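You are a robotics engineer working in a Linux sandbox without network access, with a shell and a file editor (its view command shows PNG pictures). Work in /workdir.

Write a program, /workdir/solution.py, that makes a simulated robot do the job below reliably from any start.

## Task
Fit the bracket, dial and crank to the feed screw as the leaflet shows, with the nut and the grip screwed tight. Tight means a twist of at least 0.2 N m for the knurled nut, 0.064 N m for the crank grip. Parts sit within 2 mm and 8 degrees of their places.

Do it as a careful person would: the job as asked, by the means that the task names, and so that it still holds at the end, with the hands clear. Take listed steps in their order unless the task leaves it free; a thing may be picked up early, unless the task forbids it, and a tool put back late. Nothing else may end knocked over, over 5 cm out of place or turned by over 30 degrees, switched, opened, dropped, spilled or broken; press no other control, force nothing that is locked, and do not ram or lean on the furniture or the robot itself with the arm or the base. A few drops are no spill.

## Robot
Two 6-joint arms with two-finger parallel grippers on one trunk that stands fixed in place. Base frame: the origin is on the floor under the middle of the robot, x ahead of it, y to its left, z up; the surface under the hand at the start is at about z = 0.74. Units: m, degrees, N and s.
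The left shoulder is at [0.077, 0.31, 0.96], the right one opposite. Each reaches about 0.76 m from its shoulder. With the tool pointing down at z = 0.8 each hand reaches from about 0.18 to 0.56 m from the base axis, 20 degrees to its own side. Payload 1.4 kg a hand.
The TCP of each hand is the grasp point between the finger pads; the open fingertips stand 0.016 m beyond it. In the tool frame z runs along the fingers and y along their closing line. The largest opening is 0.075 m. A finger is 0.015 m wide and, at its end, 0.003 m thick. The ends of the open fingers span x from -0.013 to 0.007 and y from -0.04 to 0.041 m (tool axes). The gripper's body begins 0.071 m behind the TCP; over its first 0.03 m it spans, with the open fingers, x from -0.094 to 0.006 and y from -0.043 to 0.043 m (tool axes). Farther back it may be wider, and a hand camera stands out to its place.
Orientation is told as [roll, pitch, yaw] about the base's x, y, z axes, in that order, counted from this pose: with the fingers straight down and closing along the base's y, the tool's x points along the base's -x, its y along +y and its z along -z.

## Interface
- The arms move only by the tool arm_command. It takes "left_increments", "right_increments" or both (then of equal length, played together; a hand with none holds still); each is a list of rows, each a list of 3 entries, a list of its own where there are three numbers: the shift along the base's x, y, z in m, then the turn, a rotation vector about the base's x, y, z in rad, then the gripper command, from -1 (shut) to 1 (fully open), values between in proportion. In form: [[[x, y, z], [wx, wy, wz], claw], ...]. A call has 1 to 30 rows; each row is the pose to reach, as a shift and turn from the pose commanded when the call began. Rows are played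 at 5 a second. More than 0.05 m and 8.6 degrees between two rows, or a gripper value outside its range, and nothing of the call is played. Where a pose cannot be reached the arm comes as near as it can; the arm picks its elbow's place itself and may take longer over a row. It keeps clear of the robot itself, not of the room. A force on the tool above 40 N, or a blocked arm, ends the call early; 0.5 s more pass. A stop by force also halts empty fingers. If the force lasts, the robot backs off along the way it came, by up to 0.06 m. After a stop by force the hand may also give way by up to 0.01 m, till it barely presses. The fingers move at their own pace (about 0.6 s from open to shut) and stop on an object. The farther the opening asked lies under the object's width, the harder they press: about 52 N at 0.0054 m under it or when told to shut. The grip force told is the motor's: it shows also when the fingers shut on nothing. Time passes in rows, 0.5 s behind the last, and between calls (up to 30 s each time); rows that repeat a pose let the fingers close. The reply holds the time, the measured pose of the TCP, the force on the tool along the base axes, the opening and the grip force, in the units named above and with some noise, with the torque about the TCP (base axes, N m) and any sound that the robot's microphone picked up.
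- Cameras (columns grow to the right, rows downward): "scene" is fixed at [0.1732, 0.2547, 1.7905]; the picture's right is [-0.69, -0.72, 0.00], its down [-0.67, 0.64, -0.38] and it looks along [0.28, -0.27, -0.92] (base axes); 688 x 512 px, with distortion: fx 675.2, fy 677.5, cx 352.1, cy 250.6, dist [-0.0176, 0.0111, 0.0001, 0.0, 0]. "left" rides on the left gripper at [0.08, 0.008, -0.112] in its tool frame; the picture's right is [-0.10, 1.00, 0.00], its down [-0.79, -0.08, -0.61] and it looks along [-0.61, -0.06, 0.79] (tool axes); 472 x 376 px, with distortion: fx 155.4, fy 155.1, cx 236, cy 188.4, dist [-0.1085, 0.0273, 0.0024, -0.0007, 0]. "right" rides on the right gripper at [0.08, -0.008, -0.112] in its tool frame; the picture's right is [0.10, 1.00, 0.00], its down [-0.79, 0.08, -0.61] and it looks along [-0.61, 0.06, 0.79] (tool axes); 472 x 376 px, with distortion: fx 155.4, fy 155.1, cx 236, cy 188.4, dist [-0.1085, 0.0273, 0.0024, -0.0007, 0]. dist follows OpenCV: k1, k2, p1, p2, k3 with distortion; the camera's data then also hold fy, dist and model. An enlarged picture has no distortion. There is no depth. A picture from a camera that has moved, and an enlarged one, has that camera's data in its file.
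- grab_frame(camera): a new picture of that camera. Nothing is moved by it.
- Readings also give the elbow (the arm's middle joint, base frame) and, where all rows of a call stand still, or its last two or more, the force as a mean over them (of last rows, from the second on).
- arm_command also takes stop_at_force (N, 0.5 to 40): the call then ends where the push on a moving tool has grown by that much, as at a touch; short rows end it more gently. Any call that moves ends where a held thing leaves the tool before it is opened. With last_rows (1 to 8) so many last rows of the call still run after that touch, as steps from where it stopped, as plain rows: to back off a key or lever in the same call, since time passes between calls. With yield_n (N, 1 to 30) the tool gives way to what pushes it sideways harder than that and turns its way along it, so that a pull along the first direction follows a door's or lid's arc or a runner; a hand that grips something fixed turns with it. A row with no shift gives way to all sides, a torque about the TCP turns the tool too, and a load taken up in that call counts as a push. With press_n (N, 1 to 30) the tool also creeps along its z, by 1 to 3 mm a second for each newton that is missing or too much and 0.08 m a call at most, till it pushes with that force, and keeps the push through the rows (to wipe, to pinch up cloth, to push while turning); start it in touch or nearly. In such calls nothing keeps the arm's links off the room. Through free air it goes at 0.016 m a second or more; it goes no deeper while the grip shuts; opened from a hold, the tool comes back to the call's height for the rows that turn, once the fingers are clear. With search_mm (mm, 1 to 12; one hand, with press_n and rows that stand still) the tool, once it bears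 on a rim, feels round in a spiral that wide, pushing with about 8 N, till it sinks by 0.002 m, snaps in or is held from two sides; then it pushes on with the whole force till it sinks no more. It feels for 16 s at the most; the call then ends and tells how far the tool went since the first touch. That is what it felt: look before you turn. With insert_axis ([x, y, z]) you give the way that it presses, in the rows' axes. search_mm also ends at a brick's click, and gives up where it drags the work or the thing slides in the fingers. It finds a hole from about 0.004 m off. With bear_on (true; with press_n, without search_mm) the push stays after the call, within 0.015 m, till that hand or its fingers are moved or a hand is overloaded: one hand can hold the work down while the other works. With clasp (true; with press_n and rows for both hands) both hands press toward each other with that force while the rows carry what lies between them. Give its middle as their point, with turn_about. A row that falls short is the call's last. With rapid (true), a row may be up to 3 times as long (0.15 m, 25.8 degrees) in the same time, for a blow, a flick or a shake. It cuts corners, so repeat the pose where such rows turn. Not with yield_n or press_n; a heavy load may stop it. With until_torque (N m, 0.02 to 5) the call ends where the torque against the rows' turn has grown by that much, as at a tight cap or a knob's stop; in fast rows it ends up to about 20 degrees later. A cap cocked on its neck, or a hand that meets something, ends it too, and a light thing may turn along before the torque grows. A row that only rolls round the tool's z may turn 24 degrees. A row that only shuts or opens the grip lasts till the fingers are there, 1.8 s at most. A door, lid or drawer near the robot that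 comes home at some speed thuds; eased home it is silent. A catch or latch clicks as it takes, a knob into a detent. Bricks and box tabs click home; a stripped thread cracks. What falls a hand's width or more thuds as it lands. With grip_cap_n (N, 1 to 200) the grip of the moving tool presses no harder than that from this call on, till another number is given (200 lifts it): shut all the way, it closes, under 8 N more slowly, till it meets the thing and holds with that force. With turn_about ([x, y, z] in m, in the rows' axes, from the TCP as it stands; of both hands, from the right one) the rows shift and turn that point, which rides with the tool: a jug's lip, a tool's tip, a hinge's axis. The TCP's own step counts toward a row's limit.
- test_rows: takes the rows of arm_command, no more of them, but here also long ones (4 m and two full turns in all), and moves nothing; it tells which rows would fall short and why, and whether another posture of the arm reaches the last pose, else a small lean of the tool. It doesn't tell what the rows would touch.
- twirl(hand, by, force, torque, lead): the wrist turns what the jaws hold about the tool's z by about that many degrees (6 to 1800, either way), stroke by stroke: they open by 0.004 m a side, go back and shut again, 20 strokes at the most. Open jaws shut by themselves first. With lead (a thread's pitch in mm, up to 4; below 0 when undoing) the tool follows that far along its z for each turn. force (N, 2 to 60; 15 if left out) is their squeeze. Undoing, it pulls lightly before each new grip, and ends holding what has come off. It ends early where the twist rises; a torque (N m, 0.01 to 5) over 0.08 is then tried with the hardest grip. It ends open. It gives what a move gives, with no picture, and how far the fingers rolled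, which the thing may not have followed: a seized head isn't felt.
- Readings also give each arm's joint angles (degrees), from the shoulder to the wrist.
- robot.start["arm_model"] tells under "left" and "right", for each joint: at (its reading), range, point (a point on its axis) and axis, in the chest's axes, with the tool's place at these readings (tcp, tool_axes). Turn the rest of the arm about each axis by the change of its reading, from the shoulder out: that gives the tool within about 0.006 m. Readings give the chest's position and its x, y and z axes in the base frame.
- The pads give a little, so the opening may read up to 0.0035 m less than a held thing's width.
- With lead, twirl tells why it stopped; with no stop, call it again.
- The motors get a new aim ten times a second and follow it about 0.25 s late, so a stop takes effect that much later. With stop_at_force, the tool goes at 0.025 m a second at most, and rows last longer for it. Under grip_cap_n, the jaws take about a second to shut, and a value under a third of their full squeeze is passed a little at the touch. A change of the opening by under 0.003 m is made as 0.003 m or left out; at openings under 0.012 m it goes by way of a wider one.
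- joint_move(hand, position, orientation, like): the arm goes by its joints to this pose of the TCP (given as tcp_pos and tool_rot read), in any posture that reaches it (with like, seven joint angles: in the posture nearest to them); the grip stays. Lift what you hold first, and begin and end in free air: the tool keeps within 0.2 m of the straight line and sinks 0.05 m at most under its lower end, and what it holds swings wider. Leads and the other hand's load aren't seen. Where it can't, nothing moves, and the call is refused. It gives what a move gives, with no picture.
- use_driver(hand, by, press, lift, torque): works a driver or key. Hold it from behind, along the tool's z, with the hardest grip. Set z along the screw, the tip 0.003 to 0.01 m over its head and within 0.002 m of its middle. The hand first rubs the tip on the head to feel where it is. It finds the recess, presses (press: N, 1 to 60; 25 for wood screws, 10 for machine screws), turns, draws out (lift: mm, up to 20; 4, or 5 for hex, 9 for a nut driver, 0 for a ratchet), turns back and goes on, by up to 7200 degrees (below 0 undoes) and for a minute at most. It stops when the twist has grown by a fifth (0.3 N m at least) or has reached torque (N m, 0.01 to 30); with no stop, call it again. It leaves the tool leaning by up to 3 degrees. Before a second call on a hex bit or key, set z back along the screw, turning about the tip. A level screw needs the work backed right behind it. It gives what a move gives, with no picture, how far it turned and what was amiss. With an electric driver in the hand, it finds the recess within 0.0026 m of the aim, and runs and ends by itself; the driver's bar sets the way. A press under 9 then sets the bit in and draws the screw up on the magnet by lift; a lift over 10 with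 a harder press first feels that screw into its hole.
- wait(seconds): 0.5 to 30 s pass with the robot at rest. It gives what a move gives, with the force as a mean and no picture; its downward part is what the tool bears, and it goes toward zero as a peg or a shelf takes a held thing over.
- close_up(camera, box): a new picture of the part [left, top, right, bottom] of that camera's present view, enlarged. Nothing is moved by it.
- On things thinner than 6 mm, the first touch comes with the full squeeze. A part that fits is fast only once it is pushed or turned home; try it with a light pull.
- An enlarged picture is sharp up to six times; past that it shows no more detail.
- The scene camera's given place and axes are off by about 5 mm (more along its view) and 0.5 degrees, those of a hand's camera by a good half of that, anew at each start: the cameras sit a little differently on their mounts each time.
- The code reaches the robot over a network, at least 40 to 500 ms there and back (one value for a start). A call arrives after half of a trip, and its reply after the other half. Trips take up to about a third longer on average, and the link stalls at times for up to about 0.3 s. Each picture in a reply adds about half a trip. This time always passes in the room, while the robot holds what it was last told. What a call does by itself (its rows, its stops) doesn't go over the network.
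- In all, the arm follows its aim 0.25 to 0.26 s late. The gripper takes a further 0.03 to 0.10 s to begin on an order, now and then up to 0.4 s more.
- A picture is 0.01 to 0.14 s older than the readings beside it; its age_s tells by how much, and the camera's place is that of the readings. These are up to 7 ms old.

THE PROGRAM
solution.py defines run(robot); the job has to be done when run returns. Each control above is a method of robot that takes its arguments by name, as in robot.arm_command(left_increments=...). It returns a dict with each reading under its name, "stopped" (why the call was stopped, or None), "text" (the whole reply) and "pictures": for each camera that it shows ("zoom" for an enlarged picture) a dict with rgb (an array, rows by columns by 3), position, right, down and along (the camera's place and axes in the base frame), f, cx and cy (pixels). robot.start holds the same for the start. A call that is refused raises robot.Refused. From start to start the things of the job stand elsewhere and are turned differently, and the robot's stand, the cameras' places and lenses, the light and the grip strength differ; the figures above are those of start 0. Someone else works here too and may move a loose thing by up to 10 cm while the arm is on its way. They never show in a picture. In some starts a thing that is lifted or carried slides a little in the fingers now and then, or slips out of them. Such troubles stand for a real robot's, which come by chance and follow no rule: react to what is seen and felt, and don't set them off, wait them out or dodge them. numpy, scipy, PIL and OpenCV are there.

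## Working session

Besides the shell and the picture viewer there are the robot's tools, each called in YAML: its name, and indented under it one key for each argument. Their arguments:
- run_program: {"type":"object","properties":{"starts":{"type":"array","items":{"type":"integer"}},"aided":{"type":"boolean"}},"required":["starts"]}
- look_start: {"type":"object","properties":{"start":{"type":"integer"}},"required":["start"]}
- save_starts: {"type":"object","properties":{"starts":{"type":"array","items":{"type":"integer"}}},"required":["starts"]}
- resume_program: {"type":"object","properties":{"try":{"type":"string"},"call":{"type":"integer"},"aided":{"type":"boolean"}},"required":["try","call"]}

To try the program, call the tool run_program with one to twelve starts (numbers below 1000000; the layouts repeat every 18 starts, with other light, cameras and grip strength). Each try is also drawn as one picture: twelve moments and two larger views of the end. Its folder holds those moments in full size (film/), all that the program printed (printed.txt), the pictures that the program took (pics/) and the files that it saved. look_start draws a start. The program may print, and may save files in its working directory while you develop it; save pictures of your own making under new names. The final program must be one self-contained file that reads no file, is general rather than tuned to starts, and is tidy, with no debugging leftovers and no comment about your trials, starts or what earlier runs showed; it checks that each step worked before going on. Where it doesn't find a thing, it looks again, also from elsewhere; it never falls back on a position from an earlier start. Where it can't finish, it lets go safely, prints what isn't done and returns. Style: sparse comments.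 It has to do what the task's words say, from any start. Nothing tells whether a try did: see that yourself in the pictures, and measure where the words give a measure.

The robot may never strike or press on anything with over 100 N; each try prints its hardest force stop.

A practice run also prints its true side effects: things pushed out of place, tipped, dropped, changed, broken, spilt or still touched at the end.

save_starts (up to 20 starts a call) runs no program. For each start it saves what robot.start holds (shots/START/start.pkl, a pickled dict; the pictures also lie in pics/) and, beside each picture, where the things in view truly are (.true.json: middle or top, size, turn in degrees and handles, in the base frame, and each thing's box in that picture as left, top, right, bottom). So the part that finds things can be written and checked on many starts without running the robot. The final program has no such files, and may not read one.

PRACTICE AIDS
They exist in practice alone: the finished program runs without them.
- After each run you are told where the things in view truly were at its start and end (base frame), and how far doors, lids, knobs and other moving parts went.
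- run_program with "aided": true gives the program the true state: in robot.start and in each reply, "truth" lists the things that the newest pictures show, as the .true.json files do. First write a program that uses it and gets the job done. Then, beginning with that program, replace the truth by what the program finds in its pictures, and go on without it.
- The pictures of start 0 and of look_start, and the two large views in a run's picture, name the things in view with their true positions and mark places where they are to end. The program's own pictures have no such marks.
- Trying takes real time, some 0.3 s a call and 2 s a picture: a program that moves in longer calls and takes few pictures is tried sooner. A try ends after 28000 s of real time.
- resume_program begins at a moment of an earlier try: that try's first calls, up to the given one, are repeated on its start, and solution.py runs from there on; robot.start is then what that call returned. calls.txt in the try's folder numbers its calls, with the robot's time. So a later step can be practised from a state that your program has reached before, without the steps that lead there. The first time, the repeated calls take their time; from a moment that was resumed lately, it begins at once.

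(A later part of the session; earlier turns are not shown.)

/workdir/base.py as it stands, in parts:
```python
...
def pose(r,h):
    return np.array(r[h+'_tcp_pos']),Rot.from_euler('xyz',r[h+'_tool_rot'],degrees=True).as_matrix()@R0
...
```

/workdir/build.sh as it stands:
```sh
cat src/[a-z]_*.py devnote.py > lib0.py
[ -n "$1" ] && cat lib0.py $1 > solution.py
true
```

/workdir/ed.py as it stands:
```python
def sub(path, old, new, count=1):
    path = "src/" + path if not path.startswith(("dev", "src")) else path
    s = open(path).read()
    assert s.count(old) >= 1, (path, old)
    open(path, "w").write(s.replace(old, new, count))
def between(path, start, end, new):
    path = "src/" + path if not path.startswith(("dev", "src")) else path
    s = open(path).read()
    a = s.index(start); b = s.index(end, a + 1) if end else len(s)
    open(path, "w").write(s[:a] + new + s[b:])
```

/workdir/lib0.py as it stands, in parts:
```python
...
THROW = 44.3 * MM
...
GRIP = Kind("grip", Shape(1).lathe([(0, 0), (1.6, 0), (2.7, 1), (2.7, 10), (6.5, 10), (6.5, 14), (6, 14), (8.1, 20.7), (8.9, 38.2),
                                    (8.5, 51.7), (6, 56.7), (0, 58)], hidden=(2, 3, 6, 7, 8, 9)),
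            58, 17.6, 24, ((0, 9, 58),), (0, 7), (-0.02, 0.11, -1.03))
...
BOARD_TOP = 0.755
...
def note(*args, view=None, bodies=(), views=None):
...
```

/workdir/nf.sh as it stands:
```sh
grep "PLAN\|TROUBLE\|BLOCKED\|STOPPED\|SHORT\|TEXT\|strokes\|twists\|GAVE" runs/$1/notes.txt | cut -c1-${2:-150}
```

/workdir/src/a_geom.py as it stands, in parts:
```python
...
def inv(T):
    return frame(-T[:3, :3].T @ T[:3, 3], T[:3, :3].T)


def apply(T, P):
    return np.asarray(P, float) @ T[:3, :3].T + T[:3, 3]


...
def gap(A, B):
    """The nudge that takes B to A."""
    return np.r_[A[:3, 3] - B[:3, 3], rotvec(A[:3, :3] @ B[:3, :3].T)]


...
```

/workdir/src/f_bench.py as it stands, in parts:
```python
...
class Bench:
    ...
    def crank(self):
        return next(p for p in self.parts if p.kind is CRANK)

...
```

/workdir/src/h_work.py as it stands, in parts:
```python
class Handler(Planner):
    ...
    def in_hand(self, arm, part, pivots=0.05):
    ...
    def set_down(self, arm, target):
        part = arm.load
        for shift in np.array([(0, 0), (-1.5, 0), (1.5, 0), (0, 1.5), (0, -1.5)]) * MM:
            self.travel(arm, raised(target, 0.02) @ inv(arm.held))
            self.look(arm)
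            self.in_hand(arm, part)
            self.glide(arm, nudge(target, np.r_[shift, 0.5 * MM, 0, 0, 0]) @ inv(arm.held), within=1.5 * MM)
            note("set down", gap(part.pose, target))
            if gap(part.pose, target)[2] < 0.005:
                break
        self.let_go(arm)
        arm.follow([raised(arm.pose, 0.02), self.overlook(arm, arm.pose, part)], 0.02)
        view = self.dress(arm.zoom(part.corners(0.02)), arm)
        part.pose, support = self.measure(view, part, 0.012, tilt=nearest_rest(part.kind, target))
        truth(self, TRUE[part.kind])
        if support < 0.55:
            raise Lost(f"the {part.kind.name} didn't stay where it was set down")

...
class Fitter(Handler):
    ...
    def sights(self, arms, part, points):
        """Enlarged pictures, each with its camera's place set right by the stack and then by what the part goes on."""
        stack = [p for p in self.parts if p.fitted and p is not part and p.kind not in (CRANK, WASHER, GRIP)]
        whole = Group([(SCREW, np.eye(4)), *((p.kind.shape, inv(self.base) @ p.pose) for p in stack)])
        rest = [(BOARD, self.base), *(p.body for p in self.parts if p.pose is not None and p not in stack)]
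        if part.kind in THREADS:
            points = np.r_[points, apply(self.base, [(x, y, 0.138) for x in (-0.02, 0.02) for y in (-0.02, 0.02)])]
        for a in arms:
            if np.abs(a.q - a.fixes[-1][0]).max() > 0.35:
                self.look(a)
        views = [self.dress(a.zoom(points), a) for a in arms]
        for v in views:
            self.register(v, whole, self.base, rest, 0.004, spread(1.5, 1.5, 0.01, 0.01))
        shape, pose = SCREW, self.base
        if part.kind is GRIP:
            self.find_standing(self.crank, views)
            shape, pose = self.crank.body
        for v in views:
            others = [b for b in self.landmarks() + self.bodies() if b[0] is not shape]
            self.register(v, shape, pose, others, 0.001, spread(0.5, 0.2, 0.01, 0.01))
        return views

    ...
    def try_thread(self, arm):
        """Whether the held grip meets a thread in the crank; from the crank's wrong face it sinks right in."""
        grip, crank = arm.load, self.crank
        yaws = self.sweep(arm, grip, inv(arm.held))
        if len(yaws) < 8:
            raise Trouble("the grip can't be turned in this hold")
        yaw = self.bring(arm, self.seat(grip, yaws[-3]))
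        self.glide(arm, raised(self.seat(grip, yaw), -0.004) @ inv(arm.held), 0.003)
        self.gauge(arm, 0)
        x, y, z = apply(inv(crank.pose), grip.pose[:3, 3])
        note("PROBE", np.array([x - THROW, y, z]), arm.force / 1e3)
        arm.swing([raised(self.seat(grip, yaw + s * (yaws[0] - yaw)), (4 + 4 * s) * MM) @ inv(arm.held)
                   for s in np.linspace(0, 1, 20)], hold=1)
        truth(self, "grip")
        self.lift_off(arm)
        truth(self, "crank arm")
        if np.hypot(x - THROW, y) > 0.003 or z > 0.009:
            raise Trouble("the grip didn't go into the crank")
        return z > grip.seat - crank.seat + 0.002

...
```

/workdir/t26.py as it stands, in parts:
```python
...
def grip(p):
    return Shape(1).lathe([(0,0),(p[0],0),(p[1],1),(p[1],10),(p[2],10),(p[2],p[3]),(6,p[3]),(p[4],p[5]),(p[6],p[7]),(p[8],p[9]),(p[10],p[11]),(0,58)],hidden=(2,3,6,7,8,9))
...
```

```bash
cd /workdir && python - <<'E'
from ed import *
sub('src/h_work.py','''        x, y, z = apply(inv(crank.pose), grip.pose[:3, 3])
        note("PROBE", np.array([x - THROW, y, z]), arm.force / 1e3)''','''        z = apply(inv(crank.pose), grip.pose[:3, 3])[2]
        note("PROBE", z * 1e3, grip.pose[2, 3] - BOARD_TOP, arm.force / 1e3)''')
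sub('src/h_work.py','''        if np.hypot(x - THROW, y) > 0.003 or z > 0.009:''','''        if z > 0.009:''')
sub('src/h_work.py','''            note("set down", gap(part.pose, target))
''','''            if part.kind is GRIP:
                self.in_hand(arm, part)
            note("set down", gap(part.pose, target))
''')
E
sh build.sh e0.py && python -c "import solution"
```

```text
(no output)
```

run_program:
  starts: [145,147,149,153,154,156,158,160,161,162,163,172]
  aided: true

```text
start 145: the program ran to its end; ended at 1762 s after 963 calls; force stops 0; side effects: none; picture: runs/065_start145/film.png
truly, at the start (base frame, m): thrust race middle [0.365, 0.225, 0.766], turned -90.0 degrees; thrust race middle [0.365, 0.285, 0.766], turned -90.0 degrees; screw bracket middle [0.513, 0.219, 0.765], turned 124.0 degrees; dial hub middle [0.477, 0.41, 0.768], turned 99.0 degrees; graduated dial middle [0.399, 0.424, 0.764], turned -19.0 degrees; fibre washer middle [0.365, 0.005, 0.764], turned -90.0 degrees; crank arm middle [0.48, -0.049, 0.768], turned -90.0 degrees; black washer middle [0.365, -0.06, 0.764], turned -90.0 degrees; knurled nut middle [0.269, -0.056, 0.747], turned 57.0 degrees; crank grip middle [0.48, -0.155, 0.788], turned -90.0 degrees; feed screw middle [0.48, 0.115, 0.845], turned -90.0 degrees; feed screw board middle [0.445, 0.115, 0.758], turned -90.0 degrees
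truly, at the end (base frame, m): thrust race middle [0.48, 0.115, 0.876], turned -132.0 degrees; screw bracket middle [0.48, 0.114, 0.866], turned 88.0 degrees; graduated dial middle [0.48, 0.115, 0.893], turned -80.0 degrees; fibre washer middle [0.48, 0.115, 0.904], turned -90.0 degrees; crank arm middle [0.48, 0.101, 0.913], turned -91.0 degrees; black washer middle [0.48, 0.115, 0.921], turned -80.0 degrees; knurled nut middle [0.48, 0.115, 0.93], turned -10.0 degrees; crank grip middle [0.479, 0.071, 0.938], turned -34.0 degrees; feed screw middle [0.48, 0.115, 0.845], turned -90.0 degrees; feed screw board middle [0.445, 0.115, 0.758], turned -90.0 degrees

start 147: the program ran to its end; ended at 1962 s after 1082 calls; force stops 0; side effects: none; picture: runs/065_start147/film.png
truly, at the start (base frame, m): thrust race middle [0.415, 0.025, 0.766], turned -90.0 degrees; thrust race middle [0.415, 0.085, 0.766], turned -90.0 degrees; screw bracket middle [0.596, 0.159, 0.765], turned 15.0 degrees; dial hub middle [0.435, 0.239, 0.768], turned -86.0 degrees; graduated dial middle [0.569, 0.253, 0.764], turned 137.0 degrees; fibre washer middle [0.415, -0.195, 0.764], turned -90.0 degrees; crank arm middle [0.53, -0.249, 0.768], turned -90.0 degrees; black washer middle [0.415, -0.26, 0.764], turned -90.0 degrees; knurled nut middle [0.627, -0.343, 0.763], turned -45.0 degrees; crank grip middle [0.53, -0.355, 0.788], turned -90.0 degrees
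truly, at the end (base frame, m): thrust race middle [0.53, -0.085, 0.851], turned -100.0 degrees; thrust race middle [0.53, -0.086, 0.876], turned -111.0 degrees; screw bracket middle [0.53, -0.086, 0.866], turned -91.0 degrees; dial hub middle [0.53, -0.085, 0.894], turned -116.0 degrees; graduated dial middle [0.53, -0.085, 0.893], turned 117.0 degrees; fibre washer middle [0.53, -0.085, 0.904], turned -77.0 degrees; crank arm middle [0.53, -0.099, 0.913], turned -92.0 degrees; black washer middle [0.53, -0.085, 0.921], turned -72.0 degrees; knurled nut middle [0.53, -0.085, 0.93], turned -103.0 degrees; crank grip middle [0.529, -0.129, 0.938], turned -116.0 degrees

start 149: the program ran to its end; ended at 1548 s after 1008 calls; force stops 0; side effects: none; picture: runs/065_start149/film.png
truly, at the start (base frame, m): thrust race middle [0.465, 0.125, 0.766], turned -90.0 degrees; thrust race middle [0.465, 0.185, 0.766], turned -90.0 degrees; screw bracket middle [0.439, 0.032, 0.765], turned 53.0 degrees; dial hub middle [0.626, 0.231, 0.768], turned -4.0 degrees; graduated dial middle [0.472, 0.302, 0.764], turned 38.0 degrees; fibre washer middle [0.465, -0.095, 0.764], turned -90.0 degrees; crank arm middle [0.58, -0.149, 0.768], turned -90.0 degrees; black washer middle [0.465, -0.16, 0.764], turned -90.0 degrees; knurled nut middle [0.434, -0.309, 0.763], turned 101.0 degrees; crank grip middle [0.58, -0.255, 0.788], turned -90.0 degrees
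truly, at the end (base frame, m): thrust race middle [0.58, 0.015, 0.876], turned -98.0 degrees; thrust race middle [0.58, 0.015, 0.851], turned -109.0 degrees; screw bracket middle [0.58, 0.015, 0.866], turned 90.0 degrees; dial hub middle [0.58, 0.015, 0.894], turned -41.0 degrees; graduated dial middle [0.581, 0.015, 0.893], turned 46.0 degrees; fibre washer middle [0.581, 0.016, 0.904], turned -78.0 degrees; crank arm middle [0.58, 0.002, 0.913], turned -89.0 degrees; black washer middle [0.58, 0.015, 0.921], turned -70.0 degrees; knurled nut middle [0.58, 0.015, 0.93], turned 38.0 degrees; crank grip middle [0.58, -0.029, 0.938], turned -61.0 degrees

start 153: the program ran to its end; ended at 1574 s after 942 calls; force stops 0; side effects: none; picture: runs/065_start153/film.png
truly, at the start (base frame, m): thrust race middle [0.415, 0.225, 0.766], turned -90.0 degrees; thrust race middle [0.415, 0.285, 0.766], turned -90.0 degrees; screw bracket middle [0.6, 0.297, 0.765], turned -76.0 degrees; dial hub middle [0.421, 0.446, 0.768], turned 171.0 degrees; graduated dial middle [0.538, 0.432, 0.764], turned -28.0 degrees; fibre washer middle [0.415, 0.005, 0.764], turned -90.0 degrees; crank arm middle [0.53, -0.049, 0.768], turned -90.0 degrees; black washer middle [0.415, -0.06, 0.764], turned -90.0 degrees; knurled nut middle [0.522, -0.208, 0.763], turned 63.0 degrees; crank grip middle [0.53, -0.155, 0.788], turned -90.0 degrees
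truly, at the end (base frame, m): screw bracket middle [0.53, 0.114, 0.866], turned -91.0 degrees; graduated dial middle [0.53, 0.114, 0.893], turned -89.0 degrees; fibre washer middle [0.53, 0.114, 0.904], turned -90.0 degrees; crank arm middle [0.53, 0.101, 0.913], turned -91.0 degrees; black washer middle [0.53, 0.114, 0.921], turned -91.0 degrees; knurled nut middle [0.53, 0.114, 0.93], turned -27.0 degrees; crank grip middle [0.529, 0.07, 0.938], turned -35.0 degrees

start 154: the program crashed; ended at 945 s after 766 calls; force stops 1, the hardest at 40 N; side effects: crank board is still touched; picture: runs/065_start154/film.png
truly, at the start (base frame, m): thrust race middle [0.465, 0.025, 0.766], turned -90.0 degrees; thrust race middle [0.465, 0.085, 0.766], turned -90.0 degrees; screw bracket middle [0.395, -0.065, 0.761], turned 95.0 degrees; dial hub middle [0.599, 0.207, 0.768], turned -16.0 degrees; graduated dial middle [0.503, 0.201, 0.764], turned 172.0 degrees; fibre washer middle [0.465, -0.195, 0.764], turned -90.0 degrees; crank arm middle [0.58, -0.249, 0.768], turned -90.0 degrees; black washer middle [0.465, -0.26, 0.764], turned -90.0 degrees; knurled nut middle [0.528, -0.477, 0.747], turned 59.0 degrees; crank grip middle [0.58, -0.355, 0.788], turned -90.0 degrees; feed screw middle [0.58, -0.085, 0.845], turned -90.0 degrees; feed screw board middle [0.545, -0.085, 0.758], turned -90.0 degrees
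truly, at the end (base frame, m): screw bracket middle [0.581, -0.085, 0.866], turned 90.0 degrees; graduated dial middle [0.581, -0.084, 0.894], turned 161.0 degrees; fibre washer middle [0.58, -0.084, 0.905], turned -71.0 degrees; crank arm middle [0.58, -0.098, 0.913], turned -90.0 degrees; black washer middle [0.581, -0.085, 0.922], turned -71.0 degrees; knurled nut middle [0.515, -0.467, 0.753], turned 53.0 degrees; crank grip middle [0.58, -0.356, 0.788], turned -171.0 degrees; feed screw board middle [0.545, -0.085, 0.758], turned -90.0 degrees; feed screw middle [0.58, -0.085, 0.845], turned -90.0 degrees
too many troubles

start 156: the program ran to its end; ended at 1404 s after 884 calls; force stops 0; side effects: none; picture: runs/065_start156/film.png
truly, at the start (base frame, m): thrust race middle [0.365, 0.075, 0.766], turned -90.0 degrees; thrust race middle [0.365, 0.135, 0.766], turned -90.0 degrees; screw bracket middle [0.537, 0.079, 0.765], turned -177.0 degrees; dial hub middle [0.405, 0.285, 0.768], turned -80.0 degrees; graduated dial middle [0.375, 0.215, 0.764], turned -90.0 degrees; fibre washer middle [0.365, -0.145, 0.764], turned -90.0 degrees; crank arm middle [0.48, -0.199, 0.768], turned -90.0 degrees; black washer middle [0.365, -0.21, 0.764], turned -90.0 degrees; knurled nut middle [0.307, 0.02, 0.762], turned -23.0 degrees; crank grip middle [0.48, -0.305, 0.788], turned -90.0 degrees; feed screw middle [0.48, -0.035, 0.845], turned -90.0 degrees; feed screw board middle [0.445, -0.035, 0.758], turned -90.0 degrees
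truly, at the end (base frame, m): thrust race middle [0.48, -0.035, 0.876], turned -110.0 degrees; thrust race middle [0.48, -0.035, 0.851], turned -100.0 degrees; screw bracket middle [0.48, -0.035, 0.866], turned 89.0 degrees; dial hub middle [0.48, -0.035, 0.894], turned -120.0 degrees; graduated dial middle [0.48, -0.035, 0.893], turned -121.0 degrees; fibre washer middle [0.48, -0.035, 0.904], turned -90.0 degrees; crank arm middle [0.48, -0.048, 0.913], turned -91.0 degrees; black washer middle [0.48, -0.035, 0.921], turned -73.0 degrees; knurled nut middle [0.48, -0.035, 0.93], turned -96.0 degrees; crank grip middle [0.479, -0.079, 0.938], turned -14.0 degrees

start 158: the program ran to its end; ended at 1649 s after 976 calls; force stops 0; side effects: none; picture: runs/065_start158/film.png
truly, at the start (base frame, m): thrust race middle [0.365, 0.175, 0.766], turned -90.0 degrees; thrust race middle [0.365, 0.235, 0.766], turned -90.0 degrees; screw bracket middle [0.559, 0.353, 0.765], turned -46.0 degrees; dial hub middle [0.439, 0.358, 0.768], turned 146.0 degrees; graduated dial middle [0.375, 0.315, 0.764], turned -90.0 degrees; fibre washer middle [0.365, -0.045, 0.764], turned -90.0 degrees; crank arm middle [0.48, -0.099, 0.768], turned -90.0 degrees; black washer middle [0.365, -0.11, 0.764], turned -90.0 degrees; knurled nut middle [0.421, -0.114, 0.763], turned 117.0 degrees; crank grip middle [0.48, -0.205, 0.788], turned -90.0 degrees; feed screw middle [0.48, 0.065, 0.845], turned -90.0 degrees; feed screw board middle [0.445, 0.065, 0.758], turned -90.0 degrees
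truly, at the end (base frame, m): screw bracket middle [0.48, 0.064, 0.866], turned -92.0 degrees; graduated dial middle [0.479, 0.064, 0.893], turned -121.0 degrees; fibre washer middle [0.479, 0.064, 0.904], turned -101.0 degrees; crank arm middle [0.479, 0.051, 0.913], turned -91.0 degrees; black washer middle [0.48, 0.064, 0.921], turned -92.0 degrees; knurled nut middle [0.479, 0.064, 0.93], turned 48.0 degrees; crank grip middle [0.479, 0.02, 0.938], turned -23.0 degrees

start 160: the program ran to its end; ended at 1704 s after 1027 calls; force stops 0; side effects: none; picture: runs/065_start160/film.png
truly, at the start (base frame, m): thrust race middle [0.415, 0.175, 0.766], turned -90.0 degrees; thrust race middle [0.415, 0.235, 0.766], turned -90.0 degrees; screw bracket middle [0.341, 0.2, 0.759], turned 120.0 degrees; dial hub middle [0.573, 0.318, 0.768], turned 104.0 degrees; graduated dial middle [0.416, 0.375, 0.764], turned 24.0 degrees; fibre washer middle [0.415, -0.045, 0.764], turned -90.0 degrees; crank arm middle [0.53, -0.099, 0.768], turned -90.0 degrees; black washer middle [0.415, -0.11, 0.764], turned -90.0 degrees; knurled nut middle [0.595, -0.041, 0.763], turned 52.0 degrees; crank grip middle [0.53, -0.205, 0.788], turned -90.0 degrees; feed screw middle [0.53, 0.065, 0.845], turned -90.0 degrees; feed screw board middle [0.495, 0.065, 0.758], turned -90.0 degrees
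truly, at the end (base frame, m): screw bracket middle [0.53, 0.065, 0.866], turned 89.0 degrees; graduated dial middle [0.53, 0.065, 0.893], turned -26.0 degrees; fibre washer middle [0.53, 0.065, 0.904], turned -92.0 degrees; crank arm middle [0.53, 0.051, 0.913], turned -92.0 degrees; black washer middle [0.53, 0.065, 0.921], turned -83.0 degrees; knurled nut middle [0.53, 0.064, 0.93], turned -47.0 degrees; crank grip middle [0.529, 0.02, 0.938], turned -25.0 degrees

start 161: the program ran to its end; ended at 1557 s after 946 calls; force stops 0; side effects: none; picture: runs/065_start161/film.png
truly, at the start (base frame, m): thrust race middle [0.365, 0.125, 0.766], turned -90.0 degrees; thrust race middle [0.365, 0.185, 0.766], turned -90.0 degrees; screw bracket middle [0.289, 0.012, 0.761], turned -178.0 degrees; dial hub middle [0.412, 0.357, 0.768], turned -13.0 degrees; graduated dial middle [0.501, 0.294, 0.764], turned -61.0 degrees; fibre washer middle [0.365, -0.095, 0.764], turned -90.0 degrees; crank arm middle [0.48, -0.149, 0.768], turned -90.0 degrees; black washer middle [0.365, -0.16, 0.764], turned -90.0 degrees; knurled nut middle [0.574, -0.165, 0.763], turned 148.0 degrees; crank grip middle [0.48, -0.255, 0.788], turned -90.0 degrees; feed screw middle [0.48, 0.015, 0.845], turned -90.0 degrees; feed screw board middle [0.445, 0.015, 0.758], turned -90.0 degrees
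truly, at the end (base frame, m): thrust race middle [0.48, 0.015, 0.876], turned -101.0 degrees; thrust race middle [0.48, 0.014, 0.851], turned -110.0 degrees; screw bracket middle [0.48, 0.015, 0.866], turned 89.0 degrees; dial hub middle [0.48, 0.015, 0.894], turned -64.0 degrees; graduated dial middle [0.479, 0.015, 0.893], turned -102.0 degrees; fibre washer middle [0.479, 0.015, 0.904], turned -82.0 degrees; crank arm middle [0.48, 0.001, 0.913], turned -92.0 degrees; black washer middle [0.48, 0.015, 0.921], turned -73.0 degrees; knurled nut middle [0.48, 0.015, 0.93], turned 87.0 degrees; crank grip middle [0.479, -0.029, 0.938], turned -26.0 degrees

start 162: the program ran to its end; ended at 1682 s after 877 calls; force stops 0; side effects: none; picture: runs/065_start162/film.png
truly, at the start (base frame, m): thrust race middle [0.365, 0.025, 0.766], turned -90.0 degrees; thrust race middle [0.365, 0.085, 0.766], turned -90.0 degrees; screw bracket middle [0.44, 0.041, 0.765], turned 139.0 degrees; dial hub middle [0.365, 0.239, 0.768], turned -8.0 degrees; graduated dial middle [0.541, 0.21, 0.764], turned -85.0 degrees; fibre washer middle [0.365, -0.195, 0.764], turned -90.0 degrees; crank arm middle [0.48, -0.249, 0.768], turned -90.0 degrees; black washer middle [0.365, -0.26, 0.764], turned -90.0 degrees; knurled nut middle [0.556, -0.176, 0.763], turned -171.0 degrees; crank grip middle [0.48, -0.355, 0.788], turned -90.0 degrees; feed screw middle [0.48, -0.085, 0.845], turned -90.0 degrees; feed screw board middle [0.445, -0.085, 0.758], turned -90.0 degrees
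truly, at the end (base frame, m): thrust race middle [0.48, -0.086, 0.876], turned -91.0 degrees; thrust race middle [0.48, -0.085, 0.851], turned -111.0 degrees; screw bracket middle [0.48, -0.086, 0.866], turned 89.0 degrees; dial hub middle [0.48, -0.085, 0.894], turned -40.0 degrees; graduated dial middle [0.479, -0.085, 0.893], turned -116.0 degrees; fibre washer middle [0.479, -0.085, 0.904], turned -79.0 degrees; crank arm middle [0.48, -0.099, 0.913], turned -91.0 degrees; black washer middle [0.48, -0.085, 0.921], turned -73.0 degrees; knurled nut middle [0.48, -0.085, 0.93], turned 122.0 degrees; crank grip middle [0.479, -0.129, 0.938], turned -4.0 degrees

start 163: the program ran to its end; ended at 1603 s after 1000 calls; force stops 0; side effects: none; picture: runs/065_start163/film.png
truly, at the start (base frame, m): thrust race middle [0.365, 0.225, 0.766], turned -90.0 degrees; thrust race middle [0.365, 0.285, 0.766], turned -90.0 degrees; screw bracket middle [0.513, 0.219, 0.765], turned 124.0 degrees; dial hub middle [0.477, 0.41, 0.768], turned 99.0 degrees; graduated dial middle [0.399, 0.424, 0.764], turned -19.0 degrees; fibre washer middle [0.365, 0.005, 0.764], turned -90.0 degrees; crank arm middle [0.48, -0.048, 0.768], turned -90.0 degrees; black washer middle [0.365, -0.06, 0.764], turned -90.0 degrees; knurled nut middle [0.269, -0.056, 0.747], turned 57.0 degrees; crank grip middle [0.48, -0.155, 0.788], turned -90.0 degrees; feed screw middle [0.48, 0.115, 0.845], turned -90.0 degrees; feed screw board middle [0.445, 0.115, 0.758], turned -90.0 degrees
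truly, at the end (base frame, m): screw bracket middle [0.48, 0.115, 0.866], turned 90.0 degrees; graduated dial middle [0.479, 0.114, 0.893], turned -78.0 degrees; fibre washer middle [0.479, 0.114, 0.904], turned -89.0 degrees; crank arm middle [0.48, 0.101, 0.913], turned -90.0 degrees; black washer middle [0.48, 0.115, 0.921], turned -81.0 degrees; knurled nut middle [0.479, 0.115, 0.93], turned -13.0 degrees; crank grip middle [0.479, 0.071, 0.938], turned -34.0 degrees; feed screw middle [0.479, 0.115, 0.845], turned -90.0 degrees; feed screw board middle [0.445, 0.115, 0.758], turned -90.0 degrees

start 172: the program ran to its end; ended at 1513 s after 952 calls; force stops 0; side effects: none; picture: runs/065_start172/film.png
truly, at the start (base frame, m): thrust race middle [0.465, 0.025, 0.766], turned -90.0 degrees; thrust race middle [0.465, 0.085, 0.766], turned -90.0 degrees; screw bracket middle [0.395, -0.065, 0.761], turned 95.0 degrees; dial hub middle [0.599, 0.207, 0.768], turned -16.0 degrees; graduated dial middle [0.503, 0.201, 0.764], turned 172.0 degrees; fibre washer middle [0.465, -0.195, 0.764], turned -90.0 degrees; crank arm middle [0.58, -0.249, 0.768], turned -90.0 degrees; black washer middle [0.465, -0.26, 0.764], turned -90.0 degrees; knurled nut middle [0.528, -0.477, 0.747], turned 59.0 degrees; crank grip middle [0.58, -0.355, 0.788], turned -90.0 degrees
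truly, at the end (base frame, m): thrust race middle [0.58, -0.085, 0.851], turned -100.0 degrees; screw bracket middle [0.58, -0.085, 0.866], turned 90.0 degrees; dial hub middle [0.58, -0.086, 0.894], turned -47.0 degrees; graduated dial middle [0.58, -0.086, 0.893], turned 161.0 degrees; fibre washer middle [0.58, -0.085, 0.904], turned -71.0 degrees; crank arm middle [0.58, -0.099, 0.913], turned -90.0 degrees; black washer middle [0.58, -0.085, 0.921], turned -73.0 degrees; knurled nut middle [0.58, -0.085, 0.93], turned -120.0 degrees; crank grip middle [0.58, -0.129, 0.938], turned -13.0 degrees
```

```bash
cd /workdir && for s in 145 147 149 153 154 156 158 160 161 162 163 172; do echo == $s; sh nf.sh 065_start$s 110 | grep -v "strokes" | awk '/PLAN/{k=$3; if(k==last && k!="thrust" && k!="crank") print; last=k; next}1'; done
```

```text
== 145
31s PLAN nut  right 9.755 pitch 80.0 130.2
37s twists (0.141 0.146 0.254 0.323)
43s twists (0.254 0.204 0.182 0.160)
== 147
24s STOPPED 375 stopped in row 13 (right hand): the held thing left the tool; the commanded pose is now the me
24s TEXT 375 heard: thud
24s TROUBLE Lost the crank has left the fingers
29s TROUBLE Trouble the crank sits oddly in the fingers
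49s twists (0.228 0.352 0.445 0.520)
55s twists (0.169 0.185 0.165 0.169)
== 149
43s twists (0.190 0.257 0.389 0.432)
49s twists (0.220 0.240 0.208 0.258)
== 153
35s twists (0.181 0.313 0.305 0.477)
42s twists (0.190 0.176 0.170 0.192)
== 154
24s STOPPED 362 stopped in row 6 (right hand): the held thing left the tool; the commanded pose is now the mea
24s TROUBLE Lost the crank has left the fingers
38s STOPPED 568 stopped in row 8 (right hand): the held thing left the tool; the commanded pose is now the mea
38s TEXT 568 heard: thud
38s TROUBLE Lost the nut has left the fingers
43s PLAN nut ferry right 0.568 pitch 75.0 -36.8
43s TROUBLE Lost the fingers didn't get round the nut
48s PLAN nut ferry right 0.777 pitch 75.2 -37.0
48s TROUBLE Lost the fingers didn't get round the nut
53s TROUBLE Lost no hand can take the nut where it lies
57s PLAN nut ferry right 0.777 pitch 60.3 -36.8
58s STOPPED 649 stopped in row 2 (right hand): the force on the tool passed its limit at 40 N (the readings ar
58s TROUBLE Lost the fingers didn't get round the nut
64s PLAN nut ferry right 0.640 pitch 90.0 -36.9
65s TROUBLE Lost the fingers didn't get round the nut
72s PLAN nut ferry right 0.641 pitch 90.0 -36.9
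72s TROUBLE Lost the fingers didn't get round the nut
76s PLAN nut ferry right 0.639 pitch 90.0 -37.0
77s TROUBLE Lost the fingers didn't get round the nut
83s PLAN nut ferry right 0.568 pitch 75.0 -36.8
83s TROUBLE Lost the fingers didn't get round the nut
== 156
10s TROUBLE Lost the bracket isn't where it was
11s PLAN bracket  right 11.0 pitch 45.0 65.6
34s twists (0.259 0.422 0.479 0.404)
40s twists (0.147 0.195 0.176 0.268)
== 158
35s twists (0.211 0.331 0.334 0.396)
41s twists (0.224 0.174 0.206 0.204)
== 160
37s twists (0.331 0.386 0.432 0.446)
44s twists (0.219 0.226 0.213 0.184)
== 161
33s twists (0.134 0.240 0.355 0.475)
39s twists (0.080 0.203 0.294 0.238)
== 162
34s twists (0.345 0.428 0.146 0.132)
40s twists (0.146 0.086 0.186 0.200)
== 163
31s PLAN nut  right 10.3 pitch 70.0 130.0
33s BLOCKED 0.180 0.175 0.818
38s twists (0.275 0.184 0.170 0.161)
44s twists (0.201 0.164 0.203 0.173)
== 172
33s PLAN nut  right 10.0 pitch 70.0 90.3
39s twists (0.166 0.288 0.347 0.431)
45s twists (0.135 0.179 0.174 0.210)
```

```bash
cd /workdir && for s in 162 163 145 160; do echo == $s; awk '/strokes/{n++} n==1' runs/065_start$s/notes.txt | awk '/twists/{exit}1' | grep "piece\|TRUE\|dry\|strokes" | (head -6; echo ...; tail -15) | cut -c1-130; done 2>&1 | head -5; for s in 162 163 145; do echo == $s; awk '/strokes/{n++} n==1' runs/065_start$s/notes.txt | awk '/twists/{exit}1' > /tmp/x; grep "dry\|strokes" /tmp/x;  grep "piece\|TRUE" /tmp/x | tail -15 | cut -c1-130; done
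```

```text
== 162
30s strokes right 45.0 100.0 -40.0
31s  dry 100.0 -0.005 [0.1 -2.5 177.2]
31s  dry 65.0 0.102 [-1.4 -1.4 176.3]
31s  dry 30.0 0.096 [-1.4 0.1 176.8]
== 162
30s strokes right 45.0 100.0 -40.0
31s  dry 100.0 -0.005 [0.1 -2.5 177.2]
31s  dry 65.0 0.102 [-1.4 -1.4 176.3]
31s  dry 30.0 0.096 [-1.4 0.1 176.8]
31s  dry -5.000 0.108 [-1.2 1.6 175.1]
31s  dry -40.0 0.083 [-1.4 1.7 175.2]
33s   piece 3 twist 0.076 w 24.5 [1.1 -0.1 -1.5 -0.1 -0.5 -0.3] [-5.4 -4.0 0.7] None
33s   piece 4 twist 0.107 w 24.5 [-0.1 -0.4 -1.6 0.0 -0.5 -0.4] [-4.7 -4.6 -0.2] None
33s    TRUE knurled nut [0.0 0.0 176.0] foot/top [168.0 183.0] tilt 0 yaw -114.0
34s   piece 1 twist 0.093 w 24.5 [0.4 0.7 -1.1 0.1 -0.4 -0.8] [3.1 -0.2 2.0] None
34s   piece 2 twist 0.247 w 24.4 [1.5 0.6 -1.0 0.3 -0.4 -1.1] [3.1 1.2 4.0] None
34s    TRUE knurled nut [0.0 0.0 175.0] foot/top [168.0 183.0] tilt 0 yaw 178.0
34s   piece 1 twist 0.345 w 24.6 [0.5 0.4 -0.8 0.2 -0.2 -1.2] [3.9 0.0 1.5] None
34s    TRUE knurled nut [0.0 0.0 175.0] foot/top [168.0 183.0] tilt 0 yaw 145.0
34s   piece 1 twist 0.428 w 24.5 [-0.5 -0.9 -1.5 -0.2 0.6 -1.6] [7.0 1.3 1.3] None
34s    TRUE knurled nut [0.0 0.0 175.0] foot/top [168.0 183.0] tilt 0 yaw 127.0
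34s   piece 1 twist 0.146 w 24.8 [-1.3 -0.3 -1.8 -0.1 0.2 -1.1] [5.1 1.6 0.5] None
34s    TRUE knurled nut [0.0 0.0 175.0] foot/top [168.0 183.0] tilt 0 yaw 118.0
34s   piece 1 twist 0.132 w 24.8 [-1.2 -1.1 -1.8 -0.1 0.2 -0.6] [4.9 1.2 1.0] None
34s    TRUE knurled nut [0.0 0.0 175.0] foot/top [168.0 183.0] tilt 0 yaw 118.0
34s    TRUE knurled nut [0.0 0.0 175.0] foot/top [168.0 183.0] tilt 0 yaw 118.0
== 163
34s strokes left 45.0 50.0 -90.0
34s  dry 50.0 -0.080 [0.8 0.4 176.3]
35s  dry 15.0 0.109 [0.9 1.0 176.6]
35s  dry -20.0 0.018 [1.0 1.3 176.6]
35s  dry -55.0 0.067 [0.9 2.5 176.4]
35s  dry -90.0 0.025 [0.4 4.2 176.6]
37s   piece 3 twist 0.107 w 24.6 [0.3 -0.2 -1.2 0.0 0.2 -1.3] [-4.5 0.9 0.9] None
37s   piece 4 twist 0.176 w 24.6 [-0.3 0.3 -1.0 0.3 0.1 -0.8] [-5.3 -0.2 -0.9] None
37s    TRUE knurled nut [0.0 0.0 176.0] foot/top [168.0 183.0] tilt 0 yaw 94.0
37s   piece 1 twist 0.118 w 24.8 [0.4 0.6 -0.0 0.1 0.1 -1.1] [4.8 -4.0 0.1] None
37s   piece 2 twist 0.319 w 24.8 [1.1 -0.6 0.3 0.2 0.1 -1.6] [-1.5 -0.7 -0.1] None
37s    TRUE knurled nut [0.0 0.0 175.0] foot/top [168.0 183.0] tilt 0 yaw 26.0
37s   piece 1 twist 0.275 w 24.6 [0.9 0.5 0.4 0.8 0.1 -1.3] [7.1 -4.2 0.6] None
37s    TRUE knurled nut [0.0 0.0 175.0] foot/top [168.0 183.0] tilt 0 yaw -3.000
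37s   piece 1 twist 0.184 w 24.6 [1.0 0.3 0.7 0.3 0.3 -0.9] [6.6 -4.3 0.7] None
37s    TRUE knurled nut [0.0 0.0 175.0] foot/top [168.0 183.0] tilt 0 yaw -19.0
38s   piece 1 twist 0.170 w 24.6 [0.2 0.7 -0.6 0.3 0.4 -1.0] [5.5 -4.2 0.0] None
38s    TRUE knurled nut [0.0 0.0 175.0] foot/top [168.0 183.0] tilt 0 yaw -20.0
38s   piece 1 twist 0.161 w 24.6 [1.0 0.9 -1.2 0.0 0.5 -1.1] [5.9 -3.4 -0.2] None
38s    TRUE knurled nut [0.0 0.0 175.0] foot/top [168.0 183.0] tilt 0 yaw -20.0
38s    TRUE knurled nut [0.0 0.0 175.0] foot/top [168.0 183.0] tilt 0 yaw -20.0
== 145
33s strokes left 45.0 50.0 -90.0
34s  dry 50.0 -0.032 [0.2 -1.0 176.1]
34s  dry 15.0 0.095 [0.7 1.1 176.5]
34s  dry -20.0 0.064 [0.4 1.7 176.3]
34s  dry -55.0 0.043 [-0.1 3.0 175.8]
34s  dry -90.0 0.020 [0.4 3.7 176.4]
36s   piece 4 twist 0.085 w 24.8 [-0.8 1.0 0.5 0.2 -0.4 -0.3] [-7.4 -0.1 0.2] None
36s    TRUE knurled nut [0.0 0.0 176.0] foot/top [168.0 183.0] tilt 0 yaw -138.0
36s   piece 1 twist -0.007 w 24.6 [-1.4 0.2 0.5 -0.0 -0.1 -0.7] [-1.6 0.1 -1.0] None
36s   piece 2 twist 0.060 w 24.6 [-0.8 0.1 0.7 -0.1 -0.2 -0.3] [2.4 -2.3 3.9] None
36s   piece 3 twist 0.135 w 24.6 [-0.9 0.3 0.1 -0.0 -0.2 -0.7] [-5.9 0.8 -0.4] None
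36s    TRUE knurled nut [0.0 0.0 176.0] foot/top [168.0 183.0] tilt 0 yaw 117.0
36s   piece 1 twist 0.141 w 24.4 [-0.6 0.2 -0.7 0.0 -0.1 -1.1] [2.1 -3.5 2.1] None
36s    TRUE knurled nut [0.0 0.0 176.0] foot/top [168.0 183.0] tilt 0 yaw 82.0
36s   piece 1 twist 0.146 w 24.4 [-0.6 0.2 -0.0 0.0 -0.2 -0.9] [4.4 -4.1 0.1] None
36s    TRUE knurled nut [0.0 0.0 175.0] foot/top [168.0 183.0] tilt 0 yaw 47.0
36s   piece 1 twist 0.254 w 24.8 [-0.8 0.1 -0.2 0.2 -0.2 -1.1] [2.0 -4.7 2.7] None
36s    TRUE knurled nut [0.0 0.0 175.0] foot/top [168.0 183.0] tilt 0 yaw 12.0
37s   piece 1 twist 0.323 w 24.4 [-0.9 0.0 -0.2 0.1 -0.2 -1.7] [2.3 -4.4 1.6] None
37s    TRUE knurled nut [0.0 0.0 175.0] foot/top [168.0 183.0] tilt 0 yaw -16.0
37s    TRUE knurled nut [0.0 0.0 175.0] foot/top [168.0 183.0] tilt 0 yaw -16.0
```

```bash
cd /workdir && awk '/the nut has left/{f=1}f' runs/065_start154/notes.txt | grep -v "measure\|spot\|credible\|travel\|look" | head -42 | cut -c1-150
```

```text
38s TROUBLE Lost the nut has left the fingers
38s    TRUE knurled nut [-65.0 -382.0 -2.0] foot/top [-16.0 12.0] tilt 90 yaw 53.0
38s CHECKPOINT p8_2 call 568 t 716.6
40s boss True 0.013 0.005
41s boss True 0.000 0.043
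41s boss True 0.001 0.036
41s boss True 0.441 0.029
43s boss True 0.300 0.038
43s PLAN nut ferry right 0.568 pitch 75.0 -36.8
43s boss True 0.559 0.041
43s moved [-1.4 1.3 2.0 -0.4 -0.5 -0.2]
43s   glide 0.038 [-0.2 -0.4 0.2 -0.5 -0.1 -0.7] [1.0 -1.3 -2.6] [-1.2 -0.1 0.9] 78
43s   glide 0.032 [-0.8 0.6 -0.5 -0.5 -0.1 -0.4] [0.3 -0.6 -3.2] [-0.6 0.2 3.5] 78
43s   glide 0.023 [-0.2 0.4 0.7 -0.5 -0.1 -0.4] [0.5 -0.3 -2.3] [-1.1 0.4 1.8] 79
43s   glide 0.018 [1.2 -0.8 -0.9 -0.6 -0.3 -0.5] [1.8 -1.3 -3.4] [-0.2 0.5 6.6] 80
43s   glide 0.016 [1.5 -1.1 -6.1 -0.6 -0.4 -0.5] [2.8 -2.0 -9.1] [-5.0 0.2 16.3] 80
43s   glide 0.015 [1.6 -1.0 -5.3 -0.8 -0.8 -0.5] [3.8 -2.6 -12.0] [-6.9 1.0 22.1] 79
43s held 0.892 [-1.0 1.0 -2.7 -0.2 -0.3 -0.0] at [-61.9 -385.3 -2.5] 91.0 #237
43s boss True 0.634 0.034
43s   glide 0.015 [0.2 -0.7 -4.0 -1.0 -1.1 -0.5] [4.0 -2.9 -13.0] [-4.8 0.0 24.1] 79
43s   glide 0.015 [0.3 -0.5 -3.9 -1.0 -1.1 -0.5] [4.2 -3.2 -12.9] [-6.5 0.4 24.0] 79
43s held 0.926 [0.3 0.5 -0.2 -0.0 -0.0 -0.0] at [-61.7 -385.2 -2.9] 91.0 #238
43s boss True 0.634 0.038
43s TROUBLE Lost the fingers didn't get round the nut
43s    TRUE knurled nut [-65.0 -382.0 -2.0] foot/top [-16.0 12.0] tilt 90 yaw 53.0
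43s CHECKPOINT p8_3 call 594 t 744.6
48s boss True 0.279 0.035
48s PLAN nut ferry right 0.777 pitch 75.2 -37.0
48s boss True 0.568 0.038
48s moved [-1.5 1.1 2.0 -0.3 -0.3 0.0]
48s   glide 0.038 [-0.3 -0.8 -1.8 -0.7 -0.2 -0.7] [0.9 -1.4 -2.8] [-0.1 0.0 2.4] 78
48s   glide 0.030 [-0.5 -0.3 -0.6 -0.7 -0.2 -0.7] [0.5 -1.4 -2.6] [-0.1 0.2 2.0] 78
48s   glide 0.023 [-1.1 0.5 -0.2 -0.7 -0.0 -0.7] [-0.4 -0.8 -2.7] [-0.7 0.5 2.0] 78
48s   glide 0.017 [1.6 -0.5 -0.9 -0.7 -0.4 -0.6] [1.6 -1.5 -3.5] [0.6 0.1 7.3] 79
48s   glide 0.015 [1.8 -0.5 -5.8 -0.8 -0.6 -0.6] [2.8 -1.8 -9.0] [-7.1 1.8 16.6] 79
48s   glide 0.015 [1.7 -0.8 -5.1 -1.0 -0.9 -0.7] [3.8 -2.3 -11.8] [-7.3 2.4 20.6] 79
48s held 0.902 [-1.2 1.1 -2.7 -0.2 -0.2 -0.0] at [-62.2 -384.7 -2.5] 90.9 #257
48s boss True 0.630 0.033
48s   glide 0.013 [0.4 -0.1 -6.4 -1.4 -1.1 -0.8] [4.3 -2.5 -15.4] [-7.4 0.5 29.1] 79
48s   glide 0.013 [0.4 -0.1 -6.4 -1.4 -1.1 -0.7] [4.5 -2.5 -15.4] [-7.0 1.5 28.8] 79
48s held 0.931 [-0.1 0.4 -1.3 -0.1 -0.1 -0.0] at [-62.2 -384.3 -3.7] 91.0 #258
48s boss True 0.628 0.036
```

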